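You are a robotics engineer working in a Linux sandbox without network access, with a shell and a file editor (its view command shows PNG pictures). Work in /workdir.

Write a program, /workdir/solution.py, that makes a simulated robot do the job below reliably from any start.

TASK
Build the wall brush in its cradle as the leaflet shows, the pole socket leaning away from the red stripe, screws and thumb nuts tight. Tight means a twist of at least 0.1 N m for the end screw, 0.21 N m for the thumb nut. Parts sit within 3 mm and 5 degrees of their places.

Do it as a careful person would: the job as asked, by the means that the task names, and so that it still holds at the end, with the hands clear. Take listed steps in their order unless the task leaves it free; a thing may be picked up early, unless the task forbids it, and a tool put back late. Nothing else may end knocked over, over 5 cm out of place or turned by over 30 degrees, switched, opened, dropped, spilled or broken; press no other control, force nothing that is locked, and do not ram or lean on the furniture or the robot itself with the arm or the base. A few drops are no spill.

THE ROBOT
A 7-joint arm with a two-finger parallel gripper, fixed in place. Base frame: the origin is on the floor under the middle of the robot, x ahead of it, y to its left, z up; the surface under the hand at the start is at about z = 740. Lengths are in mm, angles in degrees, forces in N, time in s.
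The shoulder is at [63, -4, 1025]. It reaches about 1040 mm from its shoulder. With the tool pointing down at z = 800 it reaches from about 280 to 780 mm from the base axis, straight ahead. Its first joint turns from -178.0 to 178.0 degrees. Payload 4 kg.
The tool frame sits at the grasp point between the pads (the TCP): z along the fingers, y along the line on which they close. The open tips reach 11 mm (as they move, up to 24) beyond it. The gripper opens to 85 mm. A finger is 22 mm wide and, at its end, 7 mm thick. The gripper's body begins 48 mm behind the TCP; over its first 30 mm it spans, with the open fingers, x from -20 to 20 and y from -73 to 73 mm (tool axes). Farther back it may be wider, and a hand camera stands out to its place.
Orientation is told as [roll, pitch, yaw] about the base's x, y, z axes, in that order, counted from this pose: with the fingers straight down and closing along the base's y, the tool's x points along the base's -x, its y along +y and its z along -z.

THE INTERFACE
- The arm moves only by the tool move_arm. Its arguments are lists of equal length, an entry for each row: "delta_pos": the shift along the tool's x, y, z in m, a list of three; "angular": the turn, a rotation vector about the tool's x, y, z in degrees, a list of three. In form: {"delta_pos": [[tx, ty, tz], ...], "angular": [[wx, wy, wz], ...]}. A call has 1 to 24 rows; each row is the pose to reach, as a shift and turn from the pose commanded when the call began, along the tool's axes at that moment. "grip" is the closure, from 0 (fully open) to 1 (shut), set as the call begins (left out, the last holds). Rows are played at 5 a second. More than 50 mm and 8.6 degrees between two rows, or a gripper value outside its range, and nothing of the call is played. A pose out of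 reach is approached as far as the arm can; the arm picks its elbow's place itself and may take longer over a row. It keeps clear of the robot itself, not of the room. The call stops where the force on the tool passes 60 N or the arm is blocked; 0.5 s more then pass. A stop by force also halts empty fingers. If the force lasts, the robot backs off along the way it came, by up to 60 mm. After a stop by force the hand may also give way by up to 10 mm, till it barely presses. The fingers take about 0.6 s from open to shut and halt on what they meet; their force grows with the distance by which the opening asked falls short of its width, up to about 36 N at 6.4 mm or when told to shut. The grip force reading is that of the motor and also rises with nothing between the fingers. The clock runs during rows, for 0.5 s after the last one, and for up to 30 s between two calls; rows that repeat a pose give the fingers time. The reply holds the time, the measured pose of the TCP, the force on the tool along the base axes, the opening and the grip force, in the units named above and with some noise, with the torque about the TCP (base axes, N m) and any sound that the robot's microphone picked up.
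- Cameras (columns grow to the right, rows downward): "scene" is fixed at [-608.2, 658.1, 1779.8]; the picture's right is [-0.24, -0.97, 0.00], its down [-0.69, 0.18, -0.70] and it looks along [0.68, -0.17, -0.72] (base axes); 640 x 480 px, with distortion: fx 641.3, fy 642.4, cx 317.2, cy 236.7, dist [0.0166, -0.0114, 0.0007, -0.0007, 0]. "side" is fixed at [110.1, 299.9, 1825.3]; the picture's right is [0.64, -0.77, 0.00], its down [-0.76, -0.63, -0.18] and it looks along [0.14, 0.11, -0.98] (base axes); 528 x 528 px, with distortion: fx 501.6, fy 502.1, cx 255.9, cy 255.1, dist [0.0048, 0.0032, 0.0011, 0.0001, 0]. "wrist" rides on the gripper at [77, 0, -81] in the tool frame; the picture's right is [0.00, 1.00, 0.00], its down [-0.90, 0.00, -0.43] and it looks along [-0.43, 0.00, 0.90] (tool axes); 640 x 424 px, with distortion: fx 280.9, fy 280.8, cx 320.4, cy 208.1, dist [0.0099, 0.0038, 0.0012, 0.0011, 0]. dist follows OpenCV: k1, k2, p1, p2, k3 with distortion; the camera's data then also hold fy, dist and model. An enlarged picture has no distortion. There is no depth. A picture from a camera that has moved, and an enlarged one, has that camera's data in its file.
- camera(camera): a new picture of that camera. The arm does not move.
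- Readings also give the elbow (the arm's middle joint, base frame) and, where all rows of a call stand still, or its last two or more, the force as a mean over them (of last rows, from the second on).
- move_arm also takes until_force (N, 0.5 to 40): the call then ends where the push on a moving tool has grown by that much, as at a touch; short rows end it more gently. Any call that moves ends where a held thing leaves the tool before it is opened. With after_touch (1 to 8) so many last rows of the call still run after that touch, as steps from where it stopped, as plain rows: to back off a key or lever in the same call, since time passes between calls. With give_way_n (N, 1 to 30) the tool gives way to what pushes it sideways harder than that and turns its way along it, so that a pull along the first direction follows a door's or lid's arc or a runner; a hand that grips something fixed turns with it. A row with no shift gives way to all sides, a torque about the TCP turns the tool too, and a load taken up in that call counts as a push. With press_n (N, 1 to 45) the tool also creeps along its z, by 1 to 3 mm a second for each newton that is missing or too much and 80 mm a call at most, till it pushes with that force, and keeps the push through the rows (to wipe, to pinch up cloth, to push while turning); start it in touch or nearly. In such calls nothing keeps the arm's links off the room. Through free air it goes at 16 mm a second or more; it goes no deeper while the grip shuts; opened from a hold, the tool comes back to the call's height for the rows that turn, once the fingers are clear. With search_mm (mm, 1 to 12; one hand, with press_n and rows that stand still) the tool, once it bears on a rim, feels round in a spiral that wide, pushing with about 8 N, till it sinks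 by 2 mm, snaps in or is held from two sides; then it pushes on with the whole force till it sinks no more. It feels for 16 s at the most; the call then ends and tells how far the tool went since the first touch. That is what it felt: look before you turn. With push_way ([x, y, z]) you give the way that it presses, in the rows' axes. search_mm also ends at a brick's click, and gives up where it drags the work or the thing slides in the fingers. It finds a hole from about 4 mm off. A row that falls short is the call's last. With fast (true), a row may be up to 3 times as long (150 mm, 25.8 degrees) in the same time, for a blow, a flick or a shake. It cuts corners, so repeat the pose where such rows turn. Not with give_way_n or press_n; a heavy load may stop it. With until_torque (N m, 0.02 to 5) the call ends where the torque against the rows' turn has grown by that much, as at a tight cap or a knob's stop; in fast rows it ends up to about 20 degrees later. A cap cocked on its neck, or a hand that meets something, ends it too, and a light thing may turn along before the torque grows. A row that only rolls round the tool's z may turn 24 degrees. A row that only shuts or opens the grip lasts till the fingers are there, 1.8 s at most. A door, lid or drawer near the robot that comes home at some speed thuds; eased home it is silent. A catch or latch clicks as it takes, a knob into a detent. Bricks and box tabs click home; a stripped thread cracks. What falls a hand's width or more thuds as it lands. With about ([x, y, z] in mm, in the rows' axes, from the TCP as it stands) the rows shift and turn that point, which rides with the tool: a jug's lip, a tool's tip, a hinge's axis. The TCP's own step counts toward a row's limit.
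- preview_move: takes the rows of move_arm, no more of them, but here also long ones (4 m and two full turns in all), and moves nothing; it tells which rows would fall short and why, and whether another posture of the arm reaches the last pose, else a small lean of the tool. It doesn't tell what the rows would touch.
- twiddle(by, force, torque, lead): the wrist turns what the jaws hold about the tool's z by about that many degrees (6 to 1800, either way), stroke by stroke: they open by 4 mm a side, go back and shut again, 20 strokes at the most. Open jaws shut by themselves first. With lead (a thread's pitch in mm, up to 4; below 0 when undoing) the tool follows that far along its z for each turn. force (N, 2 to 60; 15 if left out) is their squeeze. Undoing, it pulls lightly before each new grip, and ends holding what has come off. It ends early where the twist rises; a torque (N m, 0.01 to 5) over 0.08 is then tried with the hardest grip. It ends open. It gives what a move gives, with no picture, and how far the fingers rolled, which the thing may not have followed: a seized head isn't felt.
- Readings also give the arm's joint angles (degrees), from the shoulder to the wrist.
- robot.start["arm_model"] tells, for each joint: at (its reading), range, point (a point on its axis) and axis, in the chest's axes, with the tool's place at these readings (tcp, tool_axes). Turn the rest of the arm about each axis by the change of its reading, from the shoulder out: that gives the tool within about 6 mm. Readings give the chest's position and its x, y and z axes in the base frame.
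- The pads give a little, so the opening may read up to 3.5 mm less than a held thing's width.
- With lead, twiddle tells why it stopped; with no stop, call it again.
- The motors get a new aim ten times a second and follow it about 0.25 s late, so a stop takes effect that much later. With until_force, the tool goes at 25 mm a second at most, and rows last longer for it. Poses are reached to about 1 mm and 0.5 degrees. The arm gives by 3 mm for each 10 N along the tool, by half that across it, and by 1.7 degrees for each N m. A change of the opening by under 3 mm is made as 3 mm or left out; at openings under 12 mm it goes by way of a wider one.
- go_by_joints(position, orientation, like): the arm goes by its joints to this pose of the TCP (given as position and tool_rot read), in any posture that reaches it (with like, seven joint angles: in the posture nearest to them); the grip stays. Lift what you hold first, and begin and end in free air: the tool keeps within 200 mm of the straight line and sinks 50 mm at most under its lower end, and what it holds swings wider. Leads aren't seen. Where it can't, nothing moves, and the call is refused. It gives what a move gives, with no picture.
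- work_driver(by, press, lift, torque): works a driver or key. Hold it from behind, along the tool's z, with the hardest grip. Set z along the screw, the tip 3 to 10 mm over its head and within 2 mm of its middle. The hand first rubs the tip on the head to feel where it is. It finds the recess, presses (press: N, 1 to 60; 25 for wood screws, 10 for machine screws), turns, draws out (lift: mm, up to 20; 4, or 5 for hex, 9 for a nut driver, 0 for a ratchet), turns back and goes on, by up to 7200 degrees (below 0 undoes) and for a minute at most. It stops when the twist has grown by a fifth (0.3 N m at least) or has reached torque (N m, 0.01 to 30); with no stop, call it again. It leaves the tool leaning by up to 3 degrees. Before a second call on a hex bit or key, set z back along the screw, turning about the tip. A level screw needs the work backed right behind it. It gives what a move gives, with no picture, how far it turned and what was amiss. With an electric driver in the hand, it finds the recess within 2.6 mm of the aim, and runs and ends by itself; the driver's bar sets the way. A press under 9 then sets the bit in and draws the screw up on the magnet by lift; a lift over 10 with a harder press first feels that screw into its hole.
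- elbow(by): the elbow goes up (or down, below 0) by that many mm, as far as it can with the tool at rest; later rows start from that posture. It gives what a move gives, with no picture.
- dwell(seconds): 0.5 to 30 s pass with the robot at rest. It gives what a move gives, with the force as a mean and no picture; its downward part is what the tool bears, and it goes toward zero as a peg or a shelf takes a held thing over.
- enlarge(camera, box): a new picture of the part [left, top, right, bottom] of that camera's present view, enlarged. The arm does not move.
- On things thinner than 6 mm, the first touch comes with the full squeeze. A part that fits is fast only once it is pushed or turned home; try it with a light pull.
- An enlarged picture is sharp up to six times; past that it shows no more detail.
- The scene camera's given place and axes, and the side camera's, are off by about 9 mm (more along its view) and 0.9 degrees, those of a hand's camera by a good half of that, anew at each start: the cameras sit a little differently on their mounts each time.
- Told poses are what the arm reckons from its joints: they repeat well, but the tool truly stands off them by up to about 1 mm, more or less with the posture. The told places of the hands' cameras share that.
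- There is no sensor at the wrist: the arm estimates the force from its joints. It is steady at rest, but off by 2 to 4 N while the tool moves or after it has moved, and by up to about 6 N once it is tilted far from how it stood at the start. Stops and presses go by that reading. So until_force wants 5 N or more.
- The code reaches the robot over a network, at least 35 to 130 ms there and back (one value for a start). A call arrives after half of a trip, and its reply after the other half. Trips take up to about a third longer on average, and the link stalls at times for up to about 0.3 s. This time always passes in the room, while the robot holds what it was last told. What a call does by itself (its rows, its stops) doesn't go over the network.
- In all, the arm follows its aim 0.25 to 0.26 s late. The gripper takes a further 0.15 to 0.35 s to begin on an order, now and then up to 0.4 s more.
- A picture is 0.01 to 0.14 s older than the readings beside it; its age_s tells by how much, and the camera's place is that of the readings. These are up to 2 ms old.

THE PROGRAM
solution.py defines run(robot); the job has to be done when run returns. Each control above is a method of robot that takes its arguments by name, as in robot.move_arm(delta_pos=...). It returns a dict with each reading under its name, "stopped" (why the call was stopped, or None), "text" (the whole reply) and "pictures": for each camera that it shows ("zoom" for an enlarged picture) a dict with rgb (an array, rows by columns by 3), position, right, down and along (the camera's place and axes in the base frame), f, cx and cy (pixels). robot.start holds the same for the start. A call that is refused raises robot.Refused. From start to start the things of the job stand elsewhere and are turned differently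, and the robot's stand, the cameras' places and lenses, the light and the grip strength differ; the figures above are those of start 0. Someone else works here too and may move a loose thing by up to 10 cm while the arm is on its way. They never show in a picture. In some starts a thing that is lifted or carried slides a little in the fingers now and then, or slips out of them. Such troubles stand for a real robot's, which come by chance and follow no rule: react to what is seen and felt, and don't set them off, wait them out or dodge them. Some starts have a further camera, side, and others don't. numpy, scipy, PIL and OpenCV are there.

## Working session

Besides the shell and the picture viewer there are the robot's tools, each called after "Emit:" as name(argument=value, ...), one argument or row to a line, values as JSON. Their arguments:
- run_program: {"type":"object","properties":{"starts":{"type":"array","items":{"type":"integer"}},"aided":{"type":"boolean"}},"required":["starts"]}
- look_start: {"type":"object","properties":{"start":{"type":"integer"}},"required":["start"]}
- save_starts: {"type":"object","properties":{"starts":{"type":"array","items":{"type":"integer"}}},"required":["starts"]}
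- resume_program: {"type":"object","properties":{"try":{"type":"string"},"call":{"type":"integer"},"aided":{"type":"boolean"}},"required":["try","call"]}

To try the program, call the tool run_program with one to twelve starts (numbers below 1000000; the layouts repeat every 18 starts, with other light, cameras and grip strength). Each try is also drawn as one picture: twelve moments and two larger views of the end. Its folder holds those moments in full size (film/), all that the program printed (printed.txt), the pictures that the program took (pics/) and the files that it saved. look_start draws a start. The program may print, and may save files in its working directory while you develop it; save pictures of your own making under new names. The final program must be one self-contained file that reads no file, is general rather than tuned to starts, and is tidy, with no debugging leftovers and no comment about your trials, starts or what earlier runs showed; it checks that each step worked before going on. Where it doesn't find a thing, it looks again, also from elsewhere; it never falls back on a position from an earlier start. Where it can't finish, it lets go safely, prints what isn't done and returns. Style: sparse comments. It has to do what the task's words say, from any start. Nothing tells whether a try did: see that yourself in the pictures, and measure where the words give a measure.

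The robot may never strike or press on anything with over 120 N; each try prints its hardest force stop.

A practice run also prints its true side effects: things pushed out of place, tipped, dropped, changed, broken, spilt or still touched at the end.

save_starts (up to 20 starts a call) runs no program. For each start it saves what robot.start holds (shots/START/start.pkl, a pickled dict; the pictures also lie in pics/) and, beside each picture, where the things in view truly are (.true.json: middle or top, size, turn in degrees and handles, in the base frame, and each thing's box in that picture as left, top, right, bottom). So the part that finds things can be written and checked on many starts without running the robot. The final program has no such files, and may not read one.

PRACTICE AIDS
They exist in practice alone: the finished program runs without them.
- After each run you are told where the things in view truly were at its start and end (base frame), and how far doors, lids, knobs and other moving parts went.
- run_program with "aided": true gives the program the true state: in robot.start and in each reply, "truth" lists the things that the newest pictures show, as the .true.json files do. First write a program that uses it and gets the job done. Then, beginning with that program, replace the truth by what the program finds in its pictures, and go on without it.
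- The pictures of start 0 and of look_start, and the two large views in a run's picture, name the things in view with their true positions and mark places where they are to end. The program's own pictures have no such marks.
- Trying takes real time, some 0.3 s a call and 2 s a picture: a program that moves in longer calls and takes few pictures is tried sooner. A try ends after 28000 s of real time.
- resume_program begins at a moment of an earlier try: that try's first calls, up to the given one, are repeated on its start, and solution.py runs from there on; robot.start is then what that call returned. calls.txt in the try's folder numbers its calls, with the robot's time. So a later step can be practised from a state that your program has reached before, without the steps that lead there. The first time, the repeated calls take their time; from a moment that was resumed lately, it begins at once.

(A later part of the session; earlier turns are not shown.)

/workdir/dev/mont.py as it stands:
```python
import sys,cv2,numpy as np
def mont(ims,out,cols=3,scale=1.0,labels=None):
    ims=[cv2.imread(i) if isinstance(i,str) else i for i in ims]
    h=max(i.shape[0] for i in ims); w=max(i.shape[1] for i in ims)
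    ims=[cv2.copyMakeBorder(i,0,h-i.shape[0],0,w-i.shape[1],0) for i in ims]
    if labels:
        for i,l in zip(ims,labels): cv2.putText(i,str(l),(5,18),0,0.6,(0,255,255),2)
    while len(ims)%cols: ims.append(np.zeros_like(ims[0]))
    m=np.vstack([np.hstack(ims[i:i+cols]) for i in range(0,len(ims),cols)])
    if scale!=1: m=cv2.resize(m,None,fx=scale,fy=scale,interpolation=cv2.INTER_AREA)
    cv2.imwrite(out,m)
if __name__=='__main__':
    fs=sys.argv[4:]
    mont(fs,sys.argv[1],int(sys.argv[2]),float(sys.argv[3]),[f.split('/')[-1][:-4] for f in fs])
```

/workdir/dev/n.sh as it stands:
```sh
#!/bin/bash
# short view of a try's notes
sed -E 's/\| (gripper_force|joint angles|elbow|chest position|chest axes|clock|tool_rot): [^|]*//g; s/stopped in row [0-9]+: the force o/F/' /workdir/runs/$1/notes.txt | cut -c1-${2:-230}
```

```bash
cd /workdir; for s in 19 20 24 26 27; do echo == $s; grep -E "driven|work_driver" runs/020_start$s/notes.txt | sed -E 's/\| (gripper_force|joint angles|elbow|chest position|chest axes|tool_rot): [^|]*//g' | cut -c1-420 | head -12; done
```

```text
== 19
270 work_driver {'by': 3600, 'press': 10, 'lift': 4, 'torque': 0.25} clock: 519.8 | position: [302.5, 481.7, 971.7] | contact_force: [0.1, -1.6, -3.4] | moment: [0.34, 0.04, -0.06] | gripper_width: 26.9 | turned: 666.0 | stopped: it turns freely and follows no thread
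270 driven it turns freely and follows no thread 4.84 [0.34, 0.04, -0.06]
282 work_driver {'by': 3600, 'press': 10, 'lift': 4, 'torque': 0.25} clock: 588.8 | position: [299.7, 491.7, 975.7] | contact_force: [1.1, 0.6, -1.9] | moment: [-0.1, 0.19, -0.01] | gripper_width: 26.9 | turned: 704.0
283 work_driver {'by': 3600, 'press': 10, 'lift': 4, 'torque': 0.25} clock: 638.8 | position: [299.8, 491.0, 973.4] | contact_force: [-1.2, 0.3, -3.3] | moment: [-0.06, -0.13, -0.04] | gripper_width: 26.9 | turned: 908.0
284 work_driver {'by': 3600, 'press': 10, 'lift': 4, 'torque': 0.25} clock: 668.5 | position: [301.4, 490.9, 967.9] | contact_force: [-0.5, -1.6, -1.9] | moment: [0.19, -0.06, 0.13] | gripper_width: 26.9 | turned: 390.0 | stopped: the twist has grown
284 driven the twist has grown 0.94 [0.19, -0.06, 0.13]
295 work_driver {'by': 3600, 'press': 10, 'lift': 4, 'torque': 0.25} clock: 740.6 | position: [491.1, 289.6, 972.3] | contact_force: [-0.6, -1.7, -1.3] | moment: [0.15, -0.02, -0.03] | gripper_width: 26.9 | turned: 675.0 | stopped: it turns freely and follows no thread
295 driven it turns freely and follows no thread 5.29 [0.15, -0.02, -0.03]
305 work_driver {'by': 3600, 'press': 10, 'lift': 4, 'torque': 0.25} clock: 803.2 | position: [490.9, 300.6, 976.8] | contact_force: [-1.1, -1.6, -3.9] | moment: [0.34, -0.26, 0.0] | gripper_width: 26.9 | turned: 635.0
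306 work_driver {'by': 3600, 'press': 10, 'lift': 4, 'torque': 0.25} clock: 854.3 | position: [491.1, 300.4, 973.3] | contact_force: [-0.4, -1.7, -2.5] | moment: [0.17, 0.08, 0.01] | gripper_width: 26.9 | turned: 856.0
307 work_driver {'by': 3600, 'press': 10, 'lift': 4, 'torque': 0.25} clock: 881.7 | position: [491.6, 301.1, 968.2] | contact_force: [0.3, -1.4, 0.4] | moment: [0.17, 0.02, -0.02] | gripper_width: 26.9 | turned: 390.0 | stopped: the twist has grown
307 driven the twist has grown 1.12 [0.17, 0.02, -0.02]
== 20
263 work_driver {'by': 3600, 'press': 10, 'lift': 4, 'torque': 0.25} clock: 516.7 | position: [369.8, 491.2, 976.5] | contact_force: [0.3, -2.4, -1.1] | moment: [0.54, -0.07, -0.17] | gripper_width: 26.8 | turned: 645.0
264 work_driver {'by': 3600, 'press': 10, 'lift': 4, 'torque': 0.25} clock: 563.5 | position: [370.5, 490.6, 974.8] | contact_force: [0.8, -0.4, -2.9] | moment: [0.03, 0.16, -0.15] | gripper_width: 26.8 | turned: 817.0
265 work_driver {'by': 3600, 'press': 10, 'lift': 4, 'torque': 0.25} clock: 591.8 | position: [370.2, 491.1, 968.6] | contact_force: [-0.2, -0.1, 1.0] | moment: [0.15, 0.08, -0.01] | gripper_width: 26.8 | turned: 408.0 | stopped: the twist has grown
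265 driven the twist has grown 1.55 [0.15, 0.08, -0.01]
276 work_driver {'by': 3600, 'press': 10, 'lift': 4, 'torque': 0.25} clock: 661.7 | position: [564.5, 293.2, 972.9] | contact_force: [-0.1, -0.9, -0.2] | moment: [0.23, -0.06, -0.13] | gripper_width: 26.8 | turned: 665.0 | stopped: it turns freely and follows no thread
276 driven it turns freely and follows no thread 5.77 [0.23, -0.06, -0.13]
286 work_driver {'by': 3600, 'press': 10, 'lift': 4, 'torque': 0.25} clock: 726.3 | position: [561.3, 300.9, 976.9] | contact_force: [-0.1, -1.1, -1.3] | moment: [0.16, -0.06, 0.0] | gripper_width: 26.8 | turned: 606.0
287 work_driver {'by': 3600, 'press': 10, 'lift': 4, 'torque': 0.25} clock: 778.2 | position: [562.3, 301.3, 974.6] | contact_force: [-0.6, -1.0, 0.4] | moment: [0.06, 0.0, -0.06] | gripper_width: 26.8 | turned: 866.0
288 work_driver {'by': 3600, 'press': 10, 'lift': 4, 'torque': 0.25} clock: 806.4 | position: [563.0, 300.6, 968.5] | contact_force: [0.4, -0.2, 0.2] | moment: [0.08, 0.16, 0.11] | gripper_width: 26.8 | turned: 416.0 | stopped: the twist has grown
288 driven the twist has grown 1.34 [0.08, 0.16, 0.11]
== 24
305 work_driver {'by': 3600, 'press': 10, 'lift': 4, 'torque': 0.25} clock: 592.4 | position: [266.3, 524.7, 975.4] | contact_force: [-0.2, 1.7, -0.5] | moment: [-0.21, -0.17, -0.14] | gripper_width: 26.8 | turned: 734.0
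306 work_driver {'by': 3600, 'press': 10, 'lift': 4, 'torque': 0.25} clock: 641.3 | position: [266.5, 523.6, 971.9] | contact_force: [-1.3, 1.5, -1.8] | moment: [-0.27, -0.27, -0.02] | gripper_width: 26.8 | turned: 908.0
307 work_driver {'by': 3600, 'press': 10, 'lift': 4, 'torque': 0.25} clock: 671.6 | position: [267.2, 525.9, 966.3] | contact_force: [-1.4, 0.7, 0.3] | moment: [-0.29, -0.04, 0.02] | gripper_width: 26.8 | turned: 416.0 | stopped: the twist has grown
307 driven the twist has grown -1.05 [-0.29, -0.04, 0.02]
320 work_driver {'by': 3600, 'press': 10, 'lift': 4, 'torque': 0.25} clock: 747.6 | position: [454.6, 333.7, 973.8] | contact_force: [-1.2, 2.3, 0.0] | moment: [-0.32, -0.32, -0.28] | gripper_width: 26.8 | turned: 734.0
321 work_driver {'by': 3600, 'press': 10, 'lift': 4, 'torque': 0.25} clock: 798.9 | position: [456.3, 334.2, 970.5] | contact_force: [-1.7, 2.0, -0.1] | moment: [-0.25, -0.34, -0.03] | gripper_width: 26.8 | turned: 907.0
322 work_driver {'by': 3600, 'press': 10, 'lift': 4, 'torque': 0.25} clock: 827.3 | position: [455.8, 334.5, 965.2] | contact_force: [0.2, 2.2, 0.3] | moment: [-0.27, -0.03, 0.01] | gripper_width: 26.8 | turned: 390.0 | stopped: the twist has grown
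322 driven the twist has grown -2.13 [-0.27, -0.03, 0.01]
== 26
306 work_driver {'by': 3600, 'press': 10, 'lift': 4, 'torque': 0.25} clock: 576.6 | position: [272.0, 526.4, 969.6] | contact_force: [-2.1, -0.9, 0.0] | moment: [0.24, -0.2, 0.23] | gripper_width: 26.7 | turned: 216.0 | stopped: the bit has left its recess
306 driven the bit has left its recess 2.29 [0.24, -0.2, 0.23]
315 work_driver {'by': 3600, 'press': 10, 'lift': 4, 'torque': 0.25} clock: 634.0 | position: [266.8, 527.7, 975.8] | contact_force: [0.0, -1.4, 1.8] | moment: [0.22, 0.01, 0.11] | gripper_width: 26.7 | turned: 666.0
316 work_driver {'by': 3600, 'press': 10, 'lift': 4, 'torque': 0.25} clock: 688.8 | position: [266.6, 527.9, 973.0] | contact_force: [-0.2, 0.1, -0.8] | moment: [0.11, -0.01, -0.06] | gripper_width: 26.7 | turned: 814.0
317 work_driver {'by': 3600, 'press': 10, 'lift': 4, 'torque': 0.25} clock: 700.3 | position: [267.8, 528.5, 968.1] | contact_force: [-0.5, 0.1, 1.7] | moment: [0.28, 0.11, 0.03] | gripper_width: 26.7 | turned: 147.0 | stopped: the twist has grown
317 driven the twist has grown 0.82 [0.28, 0.11, 0.03]
327 work_driver {'by': 3600, 'press': 10, 'lift': 4, 'torque': 0.25} clock: 776.4 | position: [456.9, 335.8, 975.9] | contact_force: [0.8, -0.6, 1.7] | moment: [0.43, 0.0, 0.01] | gripper_width: 26.7 | turned: 673.0
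328 work_driver {'by': 3600, 'press': 10, 'lift': 4, 'torque': 0.25} clock: 825.2 | position: [457.7, 336.6, 974.8] | contact_force: [0.3, -0.5, 0.2] | moment: [0.16, -0.12, 0.0] | gripper_width: 26.7 | turned: 633.0
329 work_driver {'by': 3600, 'press': 10, 'lift': 4, 'torque': 0.25} clock: 871.2 | position: [458.3, 336.4, 968.4] | contact_force: [0.8, -0.1, 3.3] | moment: [0.06, 0.13, 0.11] | gripper_width: 26.7 | turned: 557.0 | stopped: the twist has grown
329 driven the twist has grown 0.95 [0.06, 0.13, 0.11]
== 27
313 work_driver {'by': 3600, 'press': 10, 'lift': 4, 'torque': 0.25} clock: 574.1 | position: [339.1, 532.2, 971.7] | contact_force: [0.4, 0.0, -3.5] | moment: [-0.03, -0.07, -0.1] | gripper_width: 26.9 | turned: 403.0 | stopped: it turns freely and follows no thread
313 driven it turns freely and follows no thread 4.96 [-0.03, -0.07, -0.1]
324 work_driver {'by': 3600, 'press': 10, 'lift': 4, 'torque': 0.25} clock: 646.6 | position: [338.2, 529.1, 974.1] | contact_force: [0.8, -0.9, -2.5] | moment: [0.12, 0.01, 0.05] | gripper_width: 26.9 | turned: 494.0
325 work_driver {'by': 3600, 'press': 10, 'lift': 4, 'torque': 0.25} clock: 696.9 | position: [343.1, 532.2, 970.4] | contact_force: [0.3, -0.1, -1.7] | moment: [0.1, -0.17, -0.01] | gripper_width: 26.9 | turned: 907.0 | stopped: it turns freely and follows no thread
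325 driven it turns freely and follows no thread 3.53 [0.1, -0.17, -0.01]
334 work_driver {'by': 3600, 'press': 10, 'lift': 4, 'torque': 0.25} clock: 766.3 | position: [335.3, 528.3, 971.3] | contact_force: [0.4, -1.7, -2.5] | moment: [0.24, -0.03, -0.1] | gripper_width: 26.9 | turned: 321.0
335 work_driver {'by': 3600, 'press': 10, 'lift': 4, 'torque': 0.25} clock: 831.9 | position: [336.9, 526.8, 970.7] | contact_force: [-0.4, -1.2, -2.4] | moment: [0.12, -0.14, 0.11] | gripper_width: 26.9 | turned: 331.0
336 work_driver {'by': 3600, 'press': 10, 'lift': 4, 'torque': 0.25} clock: 887.0 | position: [334.0, 525.7, 970.6] | contact_force: [-0.2, -0.8, -2.5] | moment: [0.09, -0.09, -0.12] | gripper_width: 26.9 | turned: 728.0
337 work_driver {'by': 3600, 'press': 10, 'lift': 4, 'torque': 0.25} clock: 940.4 | position: [336.0, 526.4, 970.0] | contact_force: [0.2, -0.4, -1.9] | moment: [-0.05, -0.07, 0.14] | gripper_width: 26.9 | turned: 322.0
338 work_driver {'by': 3600, 'press': 10, 'lift': 4, 'torque': 0.25} clock: 996.0 | position: [335.6, 527.4, 968.5] | contact_force: [-0.6, -0.9, -2.7] | moment: [0.07, -0.2, 0.19] | gripper_width: 26.9 | turned: 605.0
339 work_driver {'by': 3600, 'press': 10, 'lift': 4, 'torque': 0.25} clock: 1074.0 | position: [336.6, 526.4, 967.8] | contact_force: [-0.8, -1.1, -3.8] | moment: [0.17, -0.13, 0.09] | gripper_width: 26.9 | turned: 785.0
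339 driven None 1.02 [0.17, -0.13, 0.09]
```

```bash
cd /workdir; for s in 19 20 24 25 26 27; do echo == $s; dev/n.sh 020_start$s 260 | awk '/pick screwdriver/{f=1} f' | grep -vE "TROUBLE|== done" | head -11 | sed -E "s/\{'by': 3600, 'press': 10, 'lift': 4, 'torque': 0.25\}//"; done
```

```text
== 19
261 pick screwdriver 27.20 41.20 [-0.4  0.1 -0.8] [-0.4 -0.   0.   0.1 -0.3 -0.1]
263 outline screwdriver 0.59 [ 1.   2.  -0.1  0.3  0.9  0. ] [true [-1.7  0.5  0.2] y0 t1]
266 outline screwdriver 0.70 [-0.1 -0.2  0.2 -0.   0.7  0. ] [true [-0.8 -1.7  0.4] y-0 t2]
267 head 0.81 [ 0.4 -0.7 -0.1  0.   0.   0. ]
270 work_driver  clock: 519.8 | position: [302.5, 481.7, 971.7] | contact_force: [0.1, -1.6, -3.4] | moment: [0.34, 0.04, -0.06] | gripper_width: 26.9 | turned: 666.0 | stopped: it turns freely and follows no
270 driven it turns freely and follows no thread 4.84 [0.34, 0.04, -0.06]
276 outline screwdriver 0.65 [ 0.1 -0.5 -0.  -0.2 -0.1  0. ] [true [-1.3 -1.7  0.3] y0 t3]
277 head 0.81 [-1.1  1.6 -0.   0.   0.   0. ]
282 work_driver  clock: 588.8 | position: [299.7, 491.7, 975.7] | contact_force: [1.1, 0.6, -1.9] | moment: [-0.1, 0.19, -0.01] | gripper_width: 26.9 | turned: 704.0
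283 work_driver  clock: 638.8 | position: [299.8, 491.0, 973.4] | contact_force: [-1.2, 0.3, -3.3] | moment: [-0.06, -0.13, -0.04] | gripper_width: 26.9 | turned: 908.0
284 work_driver  clock: 668.5 | position: [301.4, 490.9, 967.9] | contact_force: [-0.5, -1.6, -1.9] | moment: [0.19, -0.06, 0.13] | gripper_width: 26.9 | turned: 390.0 | stopped: the twist has grown
== 20
252 pick screwdriver 26.80 38.70 [0.5 0.1 1.1] [-0.4 -0.3 -0.4  0.1  0.1  0.2]
254 outline screwdriver 0.66 [0.5 1.1 0.2 1.  0.3 0. ] [true [-3.   1.3  0.1] y0 t1]
258 outline screwdriver 0.70 [-0.1  0.   0.1  0.1 -0.1 -0. ] [true [-3.1 -0.2 -0.6] y0 t1]
259 head 0.82 [ 0.  -1.3 -0.1  0.   0.   0. ]
263 work_driver  clock: 516.7 | position: [369.8, 491.2, 976.5] | contact_force: [0.3, -2.4, -1.1] | moment: [0.54, -0.07, -0.17] | gripper_width: 26.8 | turned: 645.0
264 work_driver  clock: 563.5 | position: [370.5, 490.6, 974.8] | contact_force: [0.8, -0.4, -2.9] | moment: [0.03, 0.16, -0.15] | gripper_width: 26.8 | turned: 817.0
265 work_driver  clock: 591.8 | position: [370.2, 491.1, 968.6] | contact_force: [-0.2, -0.1, 1.0] | moment: [0.15, 0.08, -0.01] | gripper_width: 26.8 | turned: 408.0 | stopped: the twist has grown
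265 driven the twist has grown 1.55 [0.15, 0.08, -0.01]
271 outline screwdriver 0.72 [-0.1 -0.1 -0.   0.1  0.2 -0. ] [true [-3.8  0.1 -0.1] y0 t1]
272 head 0.77 [ 0.2 -1.1 -0.1  0.   0.   0. ]
276 work_driver  clock: 661.7 | position: [564.5, 293.2, 972.9] | contact_force: [-0.1, -0.9, -0.2] | moment: [0.23, -0.06, -0.13] | gripper_width: 26.8 | turned: 665.0 | stopped: it turns freely and follows 
== 24
295 pick screwdriver 27.20 20.70 [ 0.   1.5 -0.1] [-0.4  0.3 -0.3  0.4 -0.2  0.4]
297 outline screwdriver 0.56 [ 1.6 -1.5 -0.1 -0.4  0.6  0. ] [true [-1.6 -1.6  0.5] y0 t1]
301 outline screwdriver 0.71 [-0.8  0.1  0.  -0.1  1.  -0. ] [true [-0.7 -3.5  1.2] y-0 t2]
302 head 0.81 [-0.1 -0.8 -0.1  0.   0.   0. ]
305 work_driver  clock: 592.4 | position: [266.3, 524.7, 975.4] | contact_force: [-0.2, 1.7, -0.5] | moment: [-0.21, -0.17, -0.14] | gripper_width: 26.8 | turned: 734.0
306 work_driver  clock: 641.3 | position: [266.5, 523.6, 971.9] | contact_force: [-1.3, 1.5, -1.8] | moment: [-0.27, -0.27, -0.02] | gripper_width: 26.8 | turned: 908.0
307 work_driver  clock: 671.6 | position: [267.2, 525.9, 966.3] | contact_force: [-1.4, 0.7, 0.3] | moment: [-0.29, -0.04, 0.02] | gripper_width: 26.8 | turned: 416.0 | stopped: the twist has grown
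307 driven the twist has grown -1.05 [-0.29, -0.04, 0.02]
313 outline screwdriver 0.74 [-1.4  0.5 -0.1  0.1  0.2  0. ] [true [-1.4 -3.   2.7] y0 t2]
314 head 0.84 [-0.7 -2.3 -0.   0.   0.   0. ]
320 work_driver  clock: 747.6 | position: [454.6, 333.7, 973.8] | contact_force: [-1.2, 2.3, 0.0] | moment: [-0.32, -0.32, -0.28] | gripper_width: 26.8 | turned: 734.0
== 25
327 pick screwdriver 27.30 33.60 [ 1.   1.3 -0.8] [ 0.1 -0.2 -0.1  0.1 -0.1 -0.1]
329 outline screwdriver 0.71 [ 2.6  0.7  0.1  0.5 -0.1  0. ] [true [-0.3  1.  -0.5] y-0 t1]
332 outline screwdriver 0.72 [-0.3 -0.  -0.   0.   0.1 -0. ] [true [ 0.4  1.  -0.1] y-0 t1]
333 head 0.79 [-0.5 -1.3  0.   0.   0.   0. ]
337 work_driver  clock: 640.6 | position: [372.8, 413.5, 973.8] | contact_force: [1.4, 2.4, -2.6] | moment: [-0.5, 0.12, -0.19] | gripper_width: 26.9 | turned: 594.0
338 work_driver  clock: 675.5 | position: [373.5, 413.7, 973.3] | contact_force: [1.1, 0.8, -2.2] | moment: [-0.11, 0.01, -0.07] | gripper_width: 26.9 | turned: 605.0 | stopped: it turns freely and follows no
338 driven it turns freely and follows no thread 6.21 [-0.11, 0.01, -0.07]
344 outline screwdriver 0.70 [-0.6 -0.5  0.1 -0.   0.2  0. ] [true [-0.1  0.9 -2.2] y0 t0]
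345 head 0.78 [-0.   0.2  0.   0.   0.   0. ]
350 work_driver  clock: 738.9 | position: [374.1, 420.4, 981.1] | contact_force: [-1.2, 0.6, 4.6] | mean force: [-0.73, 0.69, 3.57] | moment: [-0.32, -0.14, -0.02] | gripper_width: 26.9 | turned: 0.0 | stoppe
350 driven the bit has found no recess 14.13 [-0.32, -0.14, -0.02]
== 26
296 pick screwdriver 27.30 29.60 [-0.9  0.1  1.6] [ 0.2 -0.  -0.3 -0.1 -0.   0.1]
298 outline screwdriver 0.64 [-0.4 -2.  -0.  -0.3  0.2  0. ] [true [-1.3 -1.7  0.2] y-0 t1]
302 outline screwdriver 0.72 [-0.3  0.1  0.  -0.1  0.3  0. ] [true [-0.3 -3.1 -0. ] y0 t1]
303 head 0.75 [-1.   0.4 -0.   0.   0.   0. ]
306 work_driver  clock: 576.6 | position: [272.0, 526.4, 969.6] | contact_force: [-2.1, -0.9, 0.0] | moment: [0.24, -0.2, 0.23] | gripper_width: 26.7 | turned: 216.0 | stopped: the bit has left its recess
306 driven the bit has left its recess 2.29 [0.24, -0.2, 0.23]
311 outline screwdriver 0.73 [-0.5  0.4  0.1  0.1  0.1 -0. ] [true [ 0.8 -3.4  0.5] y0 t1]
312 head 0.81 [ 1.  -3.4  0.   0.   0.   0. ]
315 work_driver  clock: 634.0 | position: [266.8, 527.7, 975.8] | contact_force: [0.0, -1.4, 1.8] | moment: [0.22, 0.01, 0.11] | gripper_width: 26.7 | turned: 666.0
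316 work_driver  clock: 688.8 | position: [266.6, 527.9, 973.0] | contact_force: [-0.2, 0.1, -0.8] | moment: [0.11, -0.01, -0.06] | gripper_width: 26.7 | turned: 814.0
317 work_driver  clock: 700.3 | position: [267.8, 528.5, 968.1] | contact_force: [-0.5, 0.1, 1.7] | moment: [0.28, 0.11, 0.03] | gripper_width: 26.7 | turned: 147.0 | stopped: the twist has grown
== 27
304 pick screwdriver 26.90 19.50 [ 1.1 -1.2 -2. ] [-0.1  0.3  0.3  0.2 -0.  -0. ]
306 outline screwdriver 0.61 [-2.8 -1.7 -0.2 -0.2  0.7 -0. ] [true [-2.4 -1.3  0.7] y-0 t1]
309 outline screwdriver 0.74 [-0.2  0.1  0.1  0.1  0.4  0. ] [true [-2.2 -3.   1.2] y0 t2]
310 head 0.71 [ 2.7  0.6 -0.   0.   0.   0. ]
313 work_driver  clock: 574.1 | position: [339.1, 532.2, 971.7] | contact_force: [0.4, 0.0, -3.5] | moment: [-0.03, -0.07, -0.1] | gripper_width: 26.9 | turned: 403.0 | stopped: it turns freely and follows no
313 driven it turns freely and follows no thread 4.96 [-0.03, -0.07, -0.1]
319 outline screwdriver 0.70 [-0.2  0.3 -0.1  0.   0.1  0. ] [true [-2.8 -2.6  0.5] y0 t2]
320 head 0.76 [-0.4 -3.8  0.   0.   0.   0. ]
324 work_driver  clock: 646.6 | position: [338.2, 529.1, 974.1] | contact_force: [0.8, -0.9, -2.5] | moment: [0.12, 0.01, 0.05] | gripper_width: 26.9 | turned: 494.0
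325 work_driver  clock: 696.9 | position: [343.1, 532.2, 970.4] | contact_force: [0.3, -0.1, -1.7] | moment: [0.1, -0.17, -0.01] | gripper_width: 26.9 | turned: 907.0 | stopped: it turns freely and follows no
325 driven it turns freely and follows no thread 3.53 [0.1, -0.17, -0.01]
```

```bash
cd /workdir; ls runs/020_start19 | head -100 | tr '\n' ' '; echo; sed -n 255,286p runs/020_start19/moves.txt | cut -c1-260
```

```text
calls.txt ck_0037_1.pkl ck_0057_2.pkl ck_0085_3.pkl ck_0106_4.pkl ck_0127_5.pkl ck_0151_6.pkl ck_0180_7.pkl ck_0207_8.pkl ck_0233_9.pkl ck_0254_10.pkl ck_0287_11.pkl ck_0310_12.pkl ck_0322_13.pkl ck_0342_14.pkl ck_0505_14.pkl film film.png fit_0040_sight.jpg fit_0045_hold.jpg fit_0051_hold.jpg fit_0057_remeasure.jpg fit_0064_sight.jpg fit_0069_hold.jpg fit_0075_hold.jpg fit_0076_remeasure.jpg fit_0085_remeasure.jpg fit_0089_sight.jpg fit_0094_hold.jpg fit_0097_hold.jpg fit_0098_remeasure.jpg fit_0106_remeasure.jpg fit_0109_sight.jpg fit_0114_hold.jpg fit_0118_hold.jpg fit_0119_remeasure.jpg fit_0127_remeasure.jpg fit_0131_sight.jpg fit_0136_hold.jpg fit_0142_hold.jpg fit_0143_remeasure.jpg fit_0151_remeasure.jpg fit_0160_sight.jpg fit_0167_hold.jpg fit_0171_hold.jpg fit_0172_remeasure.jpg fit_0180_remeasure.jpg fit_0187_sight.jpg fit_0193_hold.jpg fit_0198_hold.jpg fit_0207_remeasure.jpg fit_0211_sight.jpg fit_0218_outline.jpg fit_0223_outline.jpg fit_0233_head.jpg fit_0238_sight.jpg fit_0243_outline.jpg fit_0248_outline.jpg fit_0254_head.jpg fit_0258_sight.jpg fit_0263_outline.jpg fit_0266_outline.jpg fit_0267_head.jpg fit_0276_outline.jpg fit_0277_head.jpg fit_0290_outline.jpg fit_0291_head.jpg fit_0301_outline.jpg fit_0302_head.jpg fit_0312_outline.jpg fit_0313_sight.jpg fit_0326_sight.jpg fit_0331_hold.jpg fit_0334_hold.jpg fit_0335_remeasure.jpg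 fit_0342_remeasure.jpg fit_0346_sight.jpg fit_0351_hold.jpg fit_0354_hold.jpg fit_0355_remeasure.jpg fit_0367_sight.jpg fit_0372_hold.jpg fit_0375_hold.jpg fit_0376_remeasure.jpg fit_0385_hold.jpg fit_0394_hold.jpg fit_0408_sight.jpg fit_0413_hold.jpg fit_0416_hold.jpg fit_0417_remeasure.jpg fit_0423_hold.jpg fit_0431_hold.jpg fit_0441_sight.jpg fit_0446_hold.jpg fit_0449_hold.jpg fit_0450_remeasure.jpg fit_0459_hold.jpg fit_0468_hold.jpg fit_0478_sight.jpg fit_0483_hold.jpg 
323 move_arm 5 [0. 0. 0.] [0. 0. 0.] -> [583.8, 40.0, 958.5] [0.4, 1.1, -153.5] F[0.3, -2.9, -0.1] M[0.42, 0.05, -0.03] w46.1 q[6.3, 32.3, 3.5, 78.6, -2.1, 68.0, 24.0] 
324 move_arm 14 [ 222.9 -219.9  -27.3] [-1.6  8.  18.9] -> [685.2, 335.8, 989.4] [0.2, 9.5, -172.6] F[-1.3, -1.6, -2.5] M[0.12, -0.44, -0.13] w46.1 q[31.5, 56.2, 7.9, 27.1, -3.2, 88.0, -20.3] 
325 move_arm 7 [ -6.7 -25.8 127. ] [-0.   0.5  1.4] -> [695.6, 362.5, 863.0] [0.0, 10.0, -174.1] F[-0.4, -1.3, -1.4] M[0.15, -0.13, 0.01] w46.1 q[33.6, 62.4, 7.9, 37.1, -3.0, 71.6, -23.9] 
327 move_arm 2 [-0.3 -0.8  8. ] [ 0.  0. -0.] -> [697.4, 363.9, 855.0] [0.0, 10.0, -174.1] F[0.0, -0.4, -0.9] M[-0.01, -0.17, 0.0] w46.1 q[33.6, 63.1, 7.9, 37.0, -3.0, 71.1, -23.9] 
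328 move_arm 14 [-0.8  0.4 49.7] [ 0.  0. -0.] -> [705.2, 364.1, 805.7] [0.0, 10.0, -174.1] F[0.1, -0.4, -0.3] M[0.05, -0.17, 0.19] w46.1 q[33.2, 67.0, 7.7, 37.6, -3.2, 66.6, -23.8] 
329 move_arm 5 [0. 0. 0.] [0. 0. 0.] -> [705.2, 364.3, 806.0] [-0.2, 10.0, -174.1] F[0.0, 0.0, 0.1] M[0.21, -0.12, 0.09] w28.7 q[33.1, 66.8, 7.6, 37.8, -3.3, 66.4, -23.7] 
330 move_arm 4 [  2.4  -0.  -13.8] [0. 0. 0.] -> [705.0, 364.0, 819.6] [0.0, 10.0, -174.1] F[-0.6, 0.1, -1.9] M[-0.11, -0.2, -0.01] w28.7 q[33.2, 66.2, 7.7, 36.8, -3.1, 68.1, -23.8] 
332 move_arm 14 [-232.4  -72.1 -137.3] [  6.3  -0.2 -35.4] -> [446.0, 409.0, 914.6] [-0.2, 9.9, -138.0] F[1.7, 0.9, -1.3] M[-0.12, 0.29, -0.02] w28.7 q[46.0, 34.0, -1.3, 85.3, 1.8, 50.8, -6.1] 
333 move_arm 2 [-15.3 -21.2  -2.4] [ 0.5  0.2 -3.3] -> [420.7, 414.8, 914.7] [0.1, 10.0, -134.9] F[-1.1, -0.3, -0.9] M[0.03, -0.07, 0.07] w28.7 q[47.9, 32.5, -2.2, 88.2, 2.7, 49.3, -6.1] 
336 move_arm 2 [-4.1 -1.4 12.8] [0.2 0.1 0. ] -> [418.1, 414.5, 901.4] [0.0, 10.1, -134.9] F[-2.2, -1.0, -1.3] M[0.06, -0.43, 0.02] w28.7 q[48.1, 33.2, -2.1, 89.7, 2.8, 47.1, -6.4] 
337 move_arm 3 [-0.4  0.3  4. ] [ 0.1 -0.   0. ] -> [418.7, 415.0, 897.0] [0.0, 10.0, -134.9] F[-1.1, -1.6, -2.0] M[0.04, -0.34, 0.15] w28.7 q[48.1, 33.6, -2.1, 89.9, 2.8, 46.5, -6.5] 
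338 move_arm 3 [-0.3  0.1 -0.3] [0.  0.1 0. ] -> [418.6, 414.4, 897.7] [0.0, 10.0, -134.9] F[-1.3, -1.2, -1.5] M[0.16, -0.31, 0.07] w28.7 q[48.1, 33.5, -2.2, 89.9, 2.8, 46.6, -6.5] 
339 move_arm 17 [-5.  -0.1 28.3] [0.1 0.1 0. ] -> [418.3, 415.0, 873.6] [-0.3, 10.0, -135.0] F[-0.7, 0.3, 0.6] M[-0.02, 0.03, 0.12] w28.7 q[47.9, 35.5, -2.3, 91.6, 2.7, 42.9, -6.5] stopped in row 16: the force on the tool changed by as much as was asked; the c
340 move_arm 5 [0. 0. 0.] [0. 0. 0.] -> [418.1, 414.1, 873.5] [-0.3, 10.0, -135.0] F[-1.2, 0.4, 0.0] M[-0.09, -0.07, 0.07] w40.5 q[47.8, 35.4, -2.3, 91.8, 2.7, 42.8, -6.4] 
341 move_arm 7 [ -0.  -0. -58.] [0. 0. 0.] -> [411.2, 406.4, 930.9] [-0.3, 10.1, -135.0] F[0.3, -0.4, -2.6] M[0.21, -0.11, -0.1] w40.5 q[47.5, 29.9, -2.8, 89.5, 2.5, 50.6, -6.2] 
343 move_arm 5 [0. 0. 0.] [0. 0. 0.] -> [411.2, 406.4, 930.6] [-0.5, 10.5, -135.1] F[0.6, 0.3, -2.4] M[0.03, -0.01, -0.08] w44.4 q[47.3, 29.7, -2.9, 90.0, 2.3, 49.8, -6.0] 
344 move_arm 14 [ 33.3 242.   49.3] [ -3.2 -10.1  29.9] -> [612.1, 265.9, 887.2] [0.1, 0.0, -164.7] F[1.2, 0.1, -3.1] M[0.0, 0.21, -0.04] w44.4 q[27.8, 48.7, 4.7, 61.0, -3.7, 70.4, -8.1] 
345 move_arm 4 [-0.8  0.6 75.6] [0.1 0.  0.3] -> [610.9, 264.7, 810.5] [0.1, -0.1, -165.0] F[1.1, -0.9, -1.9] M[0.04, 0.3, 0.08] w44.4 q[27.7, 53.5, 4.4, 66.1, -3.9, 60.7, -8.1] 
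347 move_arm 2 [ 0.7 -0.9  6.9] [ 0.1  0.1 -1.5] -> [612.0, 266.2, 803.6] [0.1, 0.0, -163.7] F[-0.1, -1.2, -0.7] M[0.03, 0.0, 0.15] w44.4 q[27.6, 54.1, 4.1, 66.0, -3.7, 60.0, -7.0] 
348 move_arm 10 [-0.7  0.2 34. ] [ 0.1  0.  -0.2] -> [611.3, 265.7, 769.5] [0.1, 0.0, -163.7] F[-0.9, -0.5, 0.0] M[-0.03, -0.22, 0.23] w44.4 q[27.5, 56.7, 3.9, 67.5, -3.8, 55.9, -7.0] 
349 move_arm 5 [0. 0. 0.] [0. 0. 0.] -> [611.3, 265.7, 769.6] [0.1, 0.0, -163.3] F[0.0, -0.6, -0.4] M[-0.06, -0.12, 0.22] w28.1 q[27.5, 56.7, 3.8, 67.6, -3.7, 55.9, -6.7] 
350 move_arm 4 [  0.   0. -14.] [0. 0. 0.] -> [611.2, 265.7, 784.0] [0.1, 0.0, -163.3] F[0.8, 0.2, -3.0] M[0.06, 0.19, -0.04] w28.1 q[27.5, 55.5, 3.8, 67.2, -3.6, 57.5, -6.7] 
352 move_arm 14 [-105.2 -126.5 -200.1] [0.2 0.1 3.9] -> [474.4, 356.3, 984.4] [-0.1, 0.2, -167.2] F[1.1, -0.7, -2.5] M[0.1, 0.08, 0.12] w28.1 q[43.5, 34.7, 5.5, 69.4, -3.2, 75.8, -25.4] 
353 move_arm 10 [ -95.2 -100.1  100.3] [0.1 0.  3.2] -> [359.2, 433.9, 883.8] [-0.2, 0.2, -170.4] F[0.6, -2.3, -0.4] M[0.22, 0.02, 0.04] w28.1 q[57.7, 37.7, 4.0, 83.9, -2.9, 58.3, -43.4] 
356 move_arm 3 [-0.2  1.6 17.9] [ 0.3 -0.  -0.2] -> [359.8, 431.8, 865.9] [-0.6, 0.1, -170.4] F[0.9, -1.1, -1.3] M[0.27, 0.17, -0.02] w28.1 q[57.1, 38.7, 3.7, 85.7, -3.3, 55.2, -42.7] 
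357 move_arm 3 [-0.4 -0.6  4.1] [-0.1  0.1 -0.2] -> [358.8, 432.7, 861.6] [-0.6, 0.0, -170.4] F[1.1, -1.3, -0.5] M[0.25, 0.04, -0.09] w28.1 q[57.2, 39.1, 3.7, 85.8, -3.3, 54.7, -42.8] 
358 move_arm 3 [ 0.3  0.2 -0.1] [-0.1  0.1 -0.1] -> [359.1, 432.7, 862.0] [-0.6, 0.0, -169.9] F[0.9, 0.1, -0.7] M[-0.15, 0.14, -0.08] w28.1 q[57.1, 39.1, 3.5, 85.8, -3.2, 54.8, -42.4] 
359 move_arm 12 [ 0.2  0.5 13.6] [-0.1  0.2  0.3] -> [359.7, 434.5, 852.0] [-0.8, 0.6, -170.3] F[-1.2, 2.0, 4.6] M[0.17, -0.17, 0.06] w28.1 q[57.4, 39.8, 3.7, 86.6, -3.2, 52.8, -43.0] 
360 twiddle 0 [0] [0] -> [360.6, 432.6, 848.0] [-0.4, 0.1, 114.7] F[0.6, -1.6, 0.4] M[0.19, 0.06, 0.1] w41.7 q[68.0, 41.4, 21.5, 86.8, -16.9, 54.7, -106.9] 
362 move_arm 6 [  0.   0. -45.] [0. 0. 0.] -> [360.9, 432.8, 893.1] [-0.5, 0.1, 114.7] F[-0.9, -1.3, -1.8] M[0.17, -0.07, -0.21] w41.7 q[68.5, 38.0, 22.6, 83.8, -15.3, 60.9, -108.2] 
363 move_arm 5 [0. 0. 0.] [0. 0. 0.] -> [360.6, 432.6, 893.9] [-0.4, 0.1, 114.7] F[-0.4, -0.8, -1.4] M[0.09, 0.02, -0.15] w44.9 q[68.5, 37.9, 22.6, 83.7, -15.3, 61.1, -108.2] 
364 move_arm 14 [126.5   4.1 -59.8] [ -0.1  -0.1 -64.9] -> [409.0, 315.5, 953.1] [-0.4, 0.4, 179.5] F[-1.1, 0.4, -1.4] M[-0.02, 0.03, 0.02] w44.9 q[47.7, 26.1, 8.5, 90.4, -4.2, 63.2, -38.6] 
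```

```bash
cd /workdir; awk '$1>=259 && $1<=307' runs/020_start19/moves.txt | cut -c1-230; python3 dev/mont.py /tmp/m.png 3 0.8 runs/020_start19/fit_0266_outline.jpg runs/020_start19/fit_0267_head.jpg runs/020_start19/fit_0276_outline.jpg runs/020_start19/fit_0277_head.jpg runs/020_start19/fit_0290_outline.jpg runs/020_start19/fit_0291_head.jpg
```

```text
259 move_arm 2 [ 0.5 -0.9  8.2] [-0.  -0.1 -0.2] -> [591.0, 45.4, 956.3] [0.0, 0.2, -153.8] F[1.3, 0.5, -1.1] M[-0.09, 0.26, 0.13] w44.4 q[17.4, 35.0, 22.4, 76.3, -13.4, 71.1, 31.8] 
260 move_arm 14 [-0.2  0.1 50.3] [-0.  -0.2 -0.2] -> [590.8, 45.6, 905.8] [0.2, -0.2, -153.5] F[-0.5, -0.1, 0.1] M[0.03, -0.15, 0.05] w44.4 q[17.2, 37.9, 21.2, 80.9, -14.1, 63.8, 32.7] 
261 move_arm 5 [0. 0. 0.] [0. 0. 0.] -> [590.7, 45.1, 906.0] [-0.1, -0.3, -153.5] F[-0.4, 0.1, -0.8] M[0.05, -0.14, -0.1] w27.2 q[16.9, 38.0, 21.1, 80.6, -14.2, 64.3, 32.9] 
262 move_arm 15 [ -0.4  -0.1 -82. ] [0. 0. 0.] -> [590.8, 45.6, 988.0] [0.0, -0.3, -153.5] F[0.4, 0.5, -3.5] M[-0.14, 0.22, 0.0] w26.9 q[17.8, 34.0, 23.3, 72.1, -13.0, 76.7, 31.5] 
264 move_arm 14 [ -38.4 -331.8  -47.8] [ -0.    0.6 -24.3] -> [406.9, 325.2, 1035.4] [0.2, 0.3, -129.0] F[0.7, -1.5, -2.5] M[0.35, -0.04, -0.07] w26.9 q[51.3, 23.3, 12.7, 79.3, -5.0, 77.6, 12.4] 
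265 move_arm 10 [  61.1 -184.3   29.1] [  0.    0.3 -13.9] -> [303.0, 488.0, 1006.2] [0.1, 0.5, -115.3] F[0.4, -0.5, -0.8] M[0.17, 0.01, -0.13] w26.9 q[67.3, 33.7, 7.2, 67.3, -4.0, 78.8, 4.2] 
268 move_arm 3 [-2.4 -0.9 20.5] [-0.2  0.8 -0.2] -> [301.4, 486.8, 986.4] [0.4, 1.2, -115.0] F[0.7, -1.7, -1.8] M[0.32, 0.2, 0.05] w26.9 q[67.6, 33.5, 7.0, 71.4, -3.6, 74.1, 4.2] 
269 move_arm 3 [-0.5 -0.   4.7] [0.1 0.1 0.1] -> [301.3, 486.6, 981.9] [0.4, 1.2, -115.0] F[2.2, -0.3, -2.0] M[0.19, 0.28, 0.11] w26.9 q[67.6, 33.6, 7.0, 72.0, -3.6, 73.4, 4.2] 
270 work_driver 0 [0] [0] -> [302.5, 481.7, 971.7] [-0.2, -2.3, 69.5] F[0.1, -1.6, -3.4] M[0.34, 0.04, -0.06] w26.9 q[62.9, 32.8, -0.3, 75.2, 0.1, 69.7, -173.7] it turns freely and follows no thread
271 move_arm 6 [ -1.2  -0.1 -30. ] [0. 0. 0.] -> [302.1, 482.0, 1002.0] [-0.2, -2.3, 69.5] F[0.5, 0.5, -4.3] M[0.01, 0.07, -0.07] w26.9 q[65.4, 31.6, 4.0, 71.6, -2.3, 74.6, -172.0] 
272 move_arm 13 [0. 0. 0.] [  0.   -0.  -97.1] -> [301.5, 481.3, 1001.4] [-2.5, 0.7, 166.7] F[-1.7, -2.0, -1.1] M[0.18, -0.26, 0.01] w26.9 q[53.7, 32.6, -17.0, 71.7, 9.8, 74.4, -83.7] 
273 move_arm 3 [ 0.4 -0.8 -0.6] [ -0.2  -0.2 -14.8] -> [303.2, 482.5, 1002.1] [-2.0, 0.6, -178.5] F[-0.2, 0.3, -2.5] M[-0.05, 0.13, 0.0] w26.9 q[51.8, 33.7, -20.3, 70.3, 11.3, 75.9, -69.8] 
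274 move_arm 12 [-1.8 -4.  -2.3] [ -1.   -0.4 -63.4] -> [300.7, 485.2, 1005.0] [0.3, 1.6, -115.0] F[0.4, 0.3, -2.0] M[-0.06, 0.03, -0.07] w26.9 q[45.2, 36.8, -35.6, 68.8, 21.4, 79.0, -13.7] 
275 elbow 0 [0] [0] -> [300.8, 485.1, 1004.7] [0.3, 1.5, -115.0] F[0.6, 0.6, -1.3] M[-0.18, 0.09, -0.09] w26.9 q[45.9, 36.6, -34.2, 68.7, 20.5, 78.9, -13.1] 
278 move_arm 3 [ 3.  -0.7 20.3] [ 0.2 -0.4  0.1] -> [301.3, 489.2, 984.4] [0.4, 1.0, -115.0] F[0.8, 0.3, -0.2] M[-0.03, 0.24, 0.09] w26.9 q[46.4, 38.2, -33.6, 69.7, 21.1, 76.9, -13.7] 
279 move_arm 3 [-0.4  0.7  3.9] [0.3 0.1 0.1] -> [302.5, 488.7, 980.4] [-0.1, 1.0, -115.5] F[2.1, 0.5, -0.8] M[0.1, 0.39, -0.01] w26.9 q[46.0, 38.4, -33.6, 70.0, 20.7, 76.4, -13.8] 
280 move_arm 3 [-0.3 -0.4 -0.1] [-0.1  0.1 -0.2] -> [302.5, 489.0, 980.4] [-0.1, 1.0, -115.0] F[1.8, -0.2, -1.9] M[0.12, 0.34, -0.05] w26.9 q[46.0, 38.5, -33.7, 70.0, 20.8, 76.4, -13.3] 
281 move_arm 3 [-0.4 -0.3 -0.1] [-0.1  0.1  0.1] -> [302.0, 488.5, 980.4] [0.1, 1.3, -115.1] F[-0.7, -0.5, -2.3] M[0.22, 0.06, 0.18] w26.9 q[46.0, 38.1, -33.6, 70.6, 20.9, 75.9, -13.6] 
282 work_driver 0 [0] [0] -> [299.7, 491.7, 975.7] [-0.4, -2.2, 73.4] F[1.1, 0.6, -1.9] M[-0.1, 0.19, -0.01] w26.9 q[63.5, 33.8, -0.7, 72.8, 0.5, 71.2, -170.8] 
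283 work_driver 0 [0] [0] -> [299.8, 491.0, 973.4] [-0.6, -2.2, 85.8] F[-1.2, 0.3, -3.3] M[-0.06, -0.13, -0.04] w26.9 q[61.9, 33.8, -3.1, 73.2, 1.5, 70.7, -159.2] 
284 work_driver 0 [0] [0] -> [301.4, 490.9, 967.9] [1.3, -0.2, -58.6] F[-0.5, -1.6, -1.9] M[0.19, -0.06, 0.13] w26.9 q[37.7, 46.1, -56.4, 70.8, 38.6, 80.9, 30.9] the twist has grown
285 move_arm 7 [ -0.1   0.7 -30. ] [0. 0. 0.] -> [301.1, 490.8, 997.9] [1.3, -0.2, -58.6] F[0.2, -0.2, -2.6] M[0.03, 0.22, 0.01] w26.9 q[38.4, 44.6, -56.6, 67.1, 37.3, 85.0, 32.4] 
286 move_arm 2 [0. 0. 0.] [0. 0. 0.] -> [301.1, 490.8, 997.6] [1.3, -0.2, -58.6] F[0.2, -0.4, -2.5] M[0.05, 0.21, 0.0] w26.9 q[38.4, 44.6, -56.6, 67.1, 37.3, 85.0, 32.4] 
287 elbow 0 [0] [0] -> [301.1, 490.7, 997.7] [1.4, -0.2, -58.6] F[1.2, 1.5, -1.5] M[-0.35, 0.14, 0.13] w26.9 q[60.5, 34.1, -6.8, 68.3, 4.9, 76.8, 54.1] 
288 move_arm 14 [-211.6   50.2  -36.3] [ 0.3  0.  69.2] -> [454.0, 336.6, 1035.8] [0.4, 1.0, -127.8] F[-0.5, -1.2, -2.5] M[-0.04, -0.02, 0.12] w26.9 q[46.6, 28.7, 10.7, 70.5, -5.0, 80.2, 15.7] 
289 move_arm 6 [-8.8 53.5 30.1] [-0.   0.  17.3] -> [491.6, 296.7, 1006.2] [0.1, 1.3, -144.9] F[0.0, -0.6, -2.1] M[-0.02, 0.06, 0.01] w26.9 q[43.8, 30.3, 16.2, 73.7, -8.3, 75.8, 7.2] 
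292 move_arm 3 [-1.6  0.  20.2] [ 0.1 -0.2  0.2] -> [489.9, 296.1, 985.4] [0.1, 1.2, -144.9] F[0.6, 1.0, -1.5] M[-0.25, -0.04, 0.09] w26.9 q[43.8, 30.9, 15.8, 76.7, -8.4, 72.3, 7.3] 
293 move_arm 3 [0.5 0.5 3.4] [ 0.1 -0.1  0.2] -> [491.6, 296.1, 982.5] [-0.3, 0.9, -145.4] F[0.6, 0.0, -2.2] M[-0.11, 0.05, 0.11] w26.9 q[43.4, 31.4, 15.7, 76.4, -8.9, 72.5, 7.3] 
294 move_arm 3 [-0.5 -0.3  0.3] [-0.2  0.1 -0.2] -> [490.6, 296.2, 982.2] [0.1, 1.2, -144.9] F[1.3, -0.2, -2.2] M[-0.24, 0.27, 0.31] w26.9 q[43.7, 31.1, 15.7, 77.0, -8.4, 71.8, 7.4] 
295 work_driver 0 [0] [0] -> [491.1, 289.6, 972.3] [0.0, -2.8, 36.5] F[-0.6, -1.7, -1.3] M[0.15, -0.02, -0.03] w26.9 q[40.9, 29.9, 11.8, 80.7, -6.7, 67.4, -171.9] it turns freely and follows no thread
296 move_arm 6 [ -1.5   0.  -30. ] [0. 0. 0.] -> [491.3, 289.4, 1002.3] [0.0, -2.8, 36.5] F[1.2, -0.5, -2.9] M[0.01, 0.12, 0.09] w26.9 q[41.0, 28.6, 12.2, 77.1, -6.4, 72.2, -172.2] 
297 move_arm 13 [0. 0. 0.] [ -0.    0.  -97.2] -> [491.6, 289.7, 1002.6] [-2.9, 0.2, 133.9] F[-0.2, -0.7, -0.8] M[-0.07, -0.17, 0.04] w26.9 q[28.3, 29.0, -8.7, 76.5, 4.2, 72.0, -83.1] 
298 move_arm 3 [0.  0.4 0.3] [ -0.1   0.1 -14.8] -> [491.0, 288.9, 1002.2] [-2.4, 0.9, 148.9] F[0.5, -0.1, -2.3] M[0.1, 0.04, -0.03] w26.9 q[26.4, 29.4, -11.9, 76.3, 6.0, 72.4, -69.5] 
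299 move_arm 13 [-3.9 -6.  -2.7] [ -1.   -1.2 -66. ] -> [490.7, 296.3, 1004.8] [-0.1, 1.2, -145.3] F[-0.3, -1.5, -1.5] M[0.22, -0.03, 0.05] w26.9 q[18.7, 33.0, -28.0, 72.8, 15.4, 76.6, -11.4] 
300 elbow 0 [0] [0] -> [490.8, 295.9, 1004.3] [-0.1, 1.2, -145.4] F[0.1, -1.2, -1.9] M[0.13, 0.0, 0.13] w26.9 q[19.7, 32.6, -25.9, 73.0, 14.1, 76.3, -10.4] 
303 move_arm 3 [-1.1 -0.9 19.2] [-0.  -0.  -0.3] -> [490.0, 296.3, 985.7] [-0.1, 1.2, -144.8] F[-0.3, -2.4, -0.4] M[0.4, -0.08, 0.22] w26.9 q[19.7, 33.3, -25.7, 75.5, 14.5, 73.2, -10.4] 
304 move_arm 3 [-0.3 -0.1  4.7] [-0.  -0.   0.3] -> [490.1, 296.5, 980.5] [-0.1, 1.2, -145.4] F[-0.1, -1.2, -0.5] M[0.23, 0.02, 0.22] w26.9 q[19.7, 33.5, -25.5, 76.1, 14.5, 72.4, -11.0] 
305 work_driver 0 [0] [0] -> [490.9, 300.6, 976.8] [0.0, -2.1, 34.2] F[-1.1, -1.6, -3.9] M[0.34, -0.26, 0.0] w26.9 q[43.5, 31.0, 14.6, 78.0, -8.1, 69.8, -174.1] 
306 work_driver 0 [0] [0] -> [491.1, 300.4, 973.3] [-0.1, -2.3, 35.7] F[-0.4, -1.7, -2.5] M[0.17, 0.08, 0.01] w26.9 q[41.5, 30.9, 11.1, 78.6, -6.1, 68.7, -174.2] 
307 work_driver 0 [0] [0] -> [491.6, 301.1, 968.2] [0.8, -0.3, -107.7] F[0.3, -1.4, 0.4] M[0.17, 0.02, -0.02] w26.9 q[6.4, 44.9, -58.7, 74.7, 38.6, 80.5, 9.0] the twist has grown
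```

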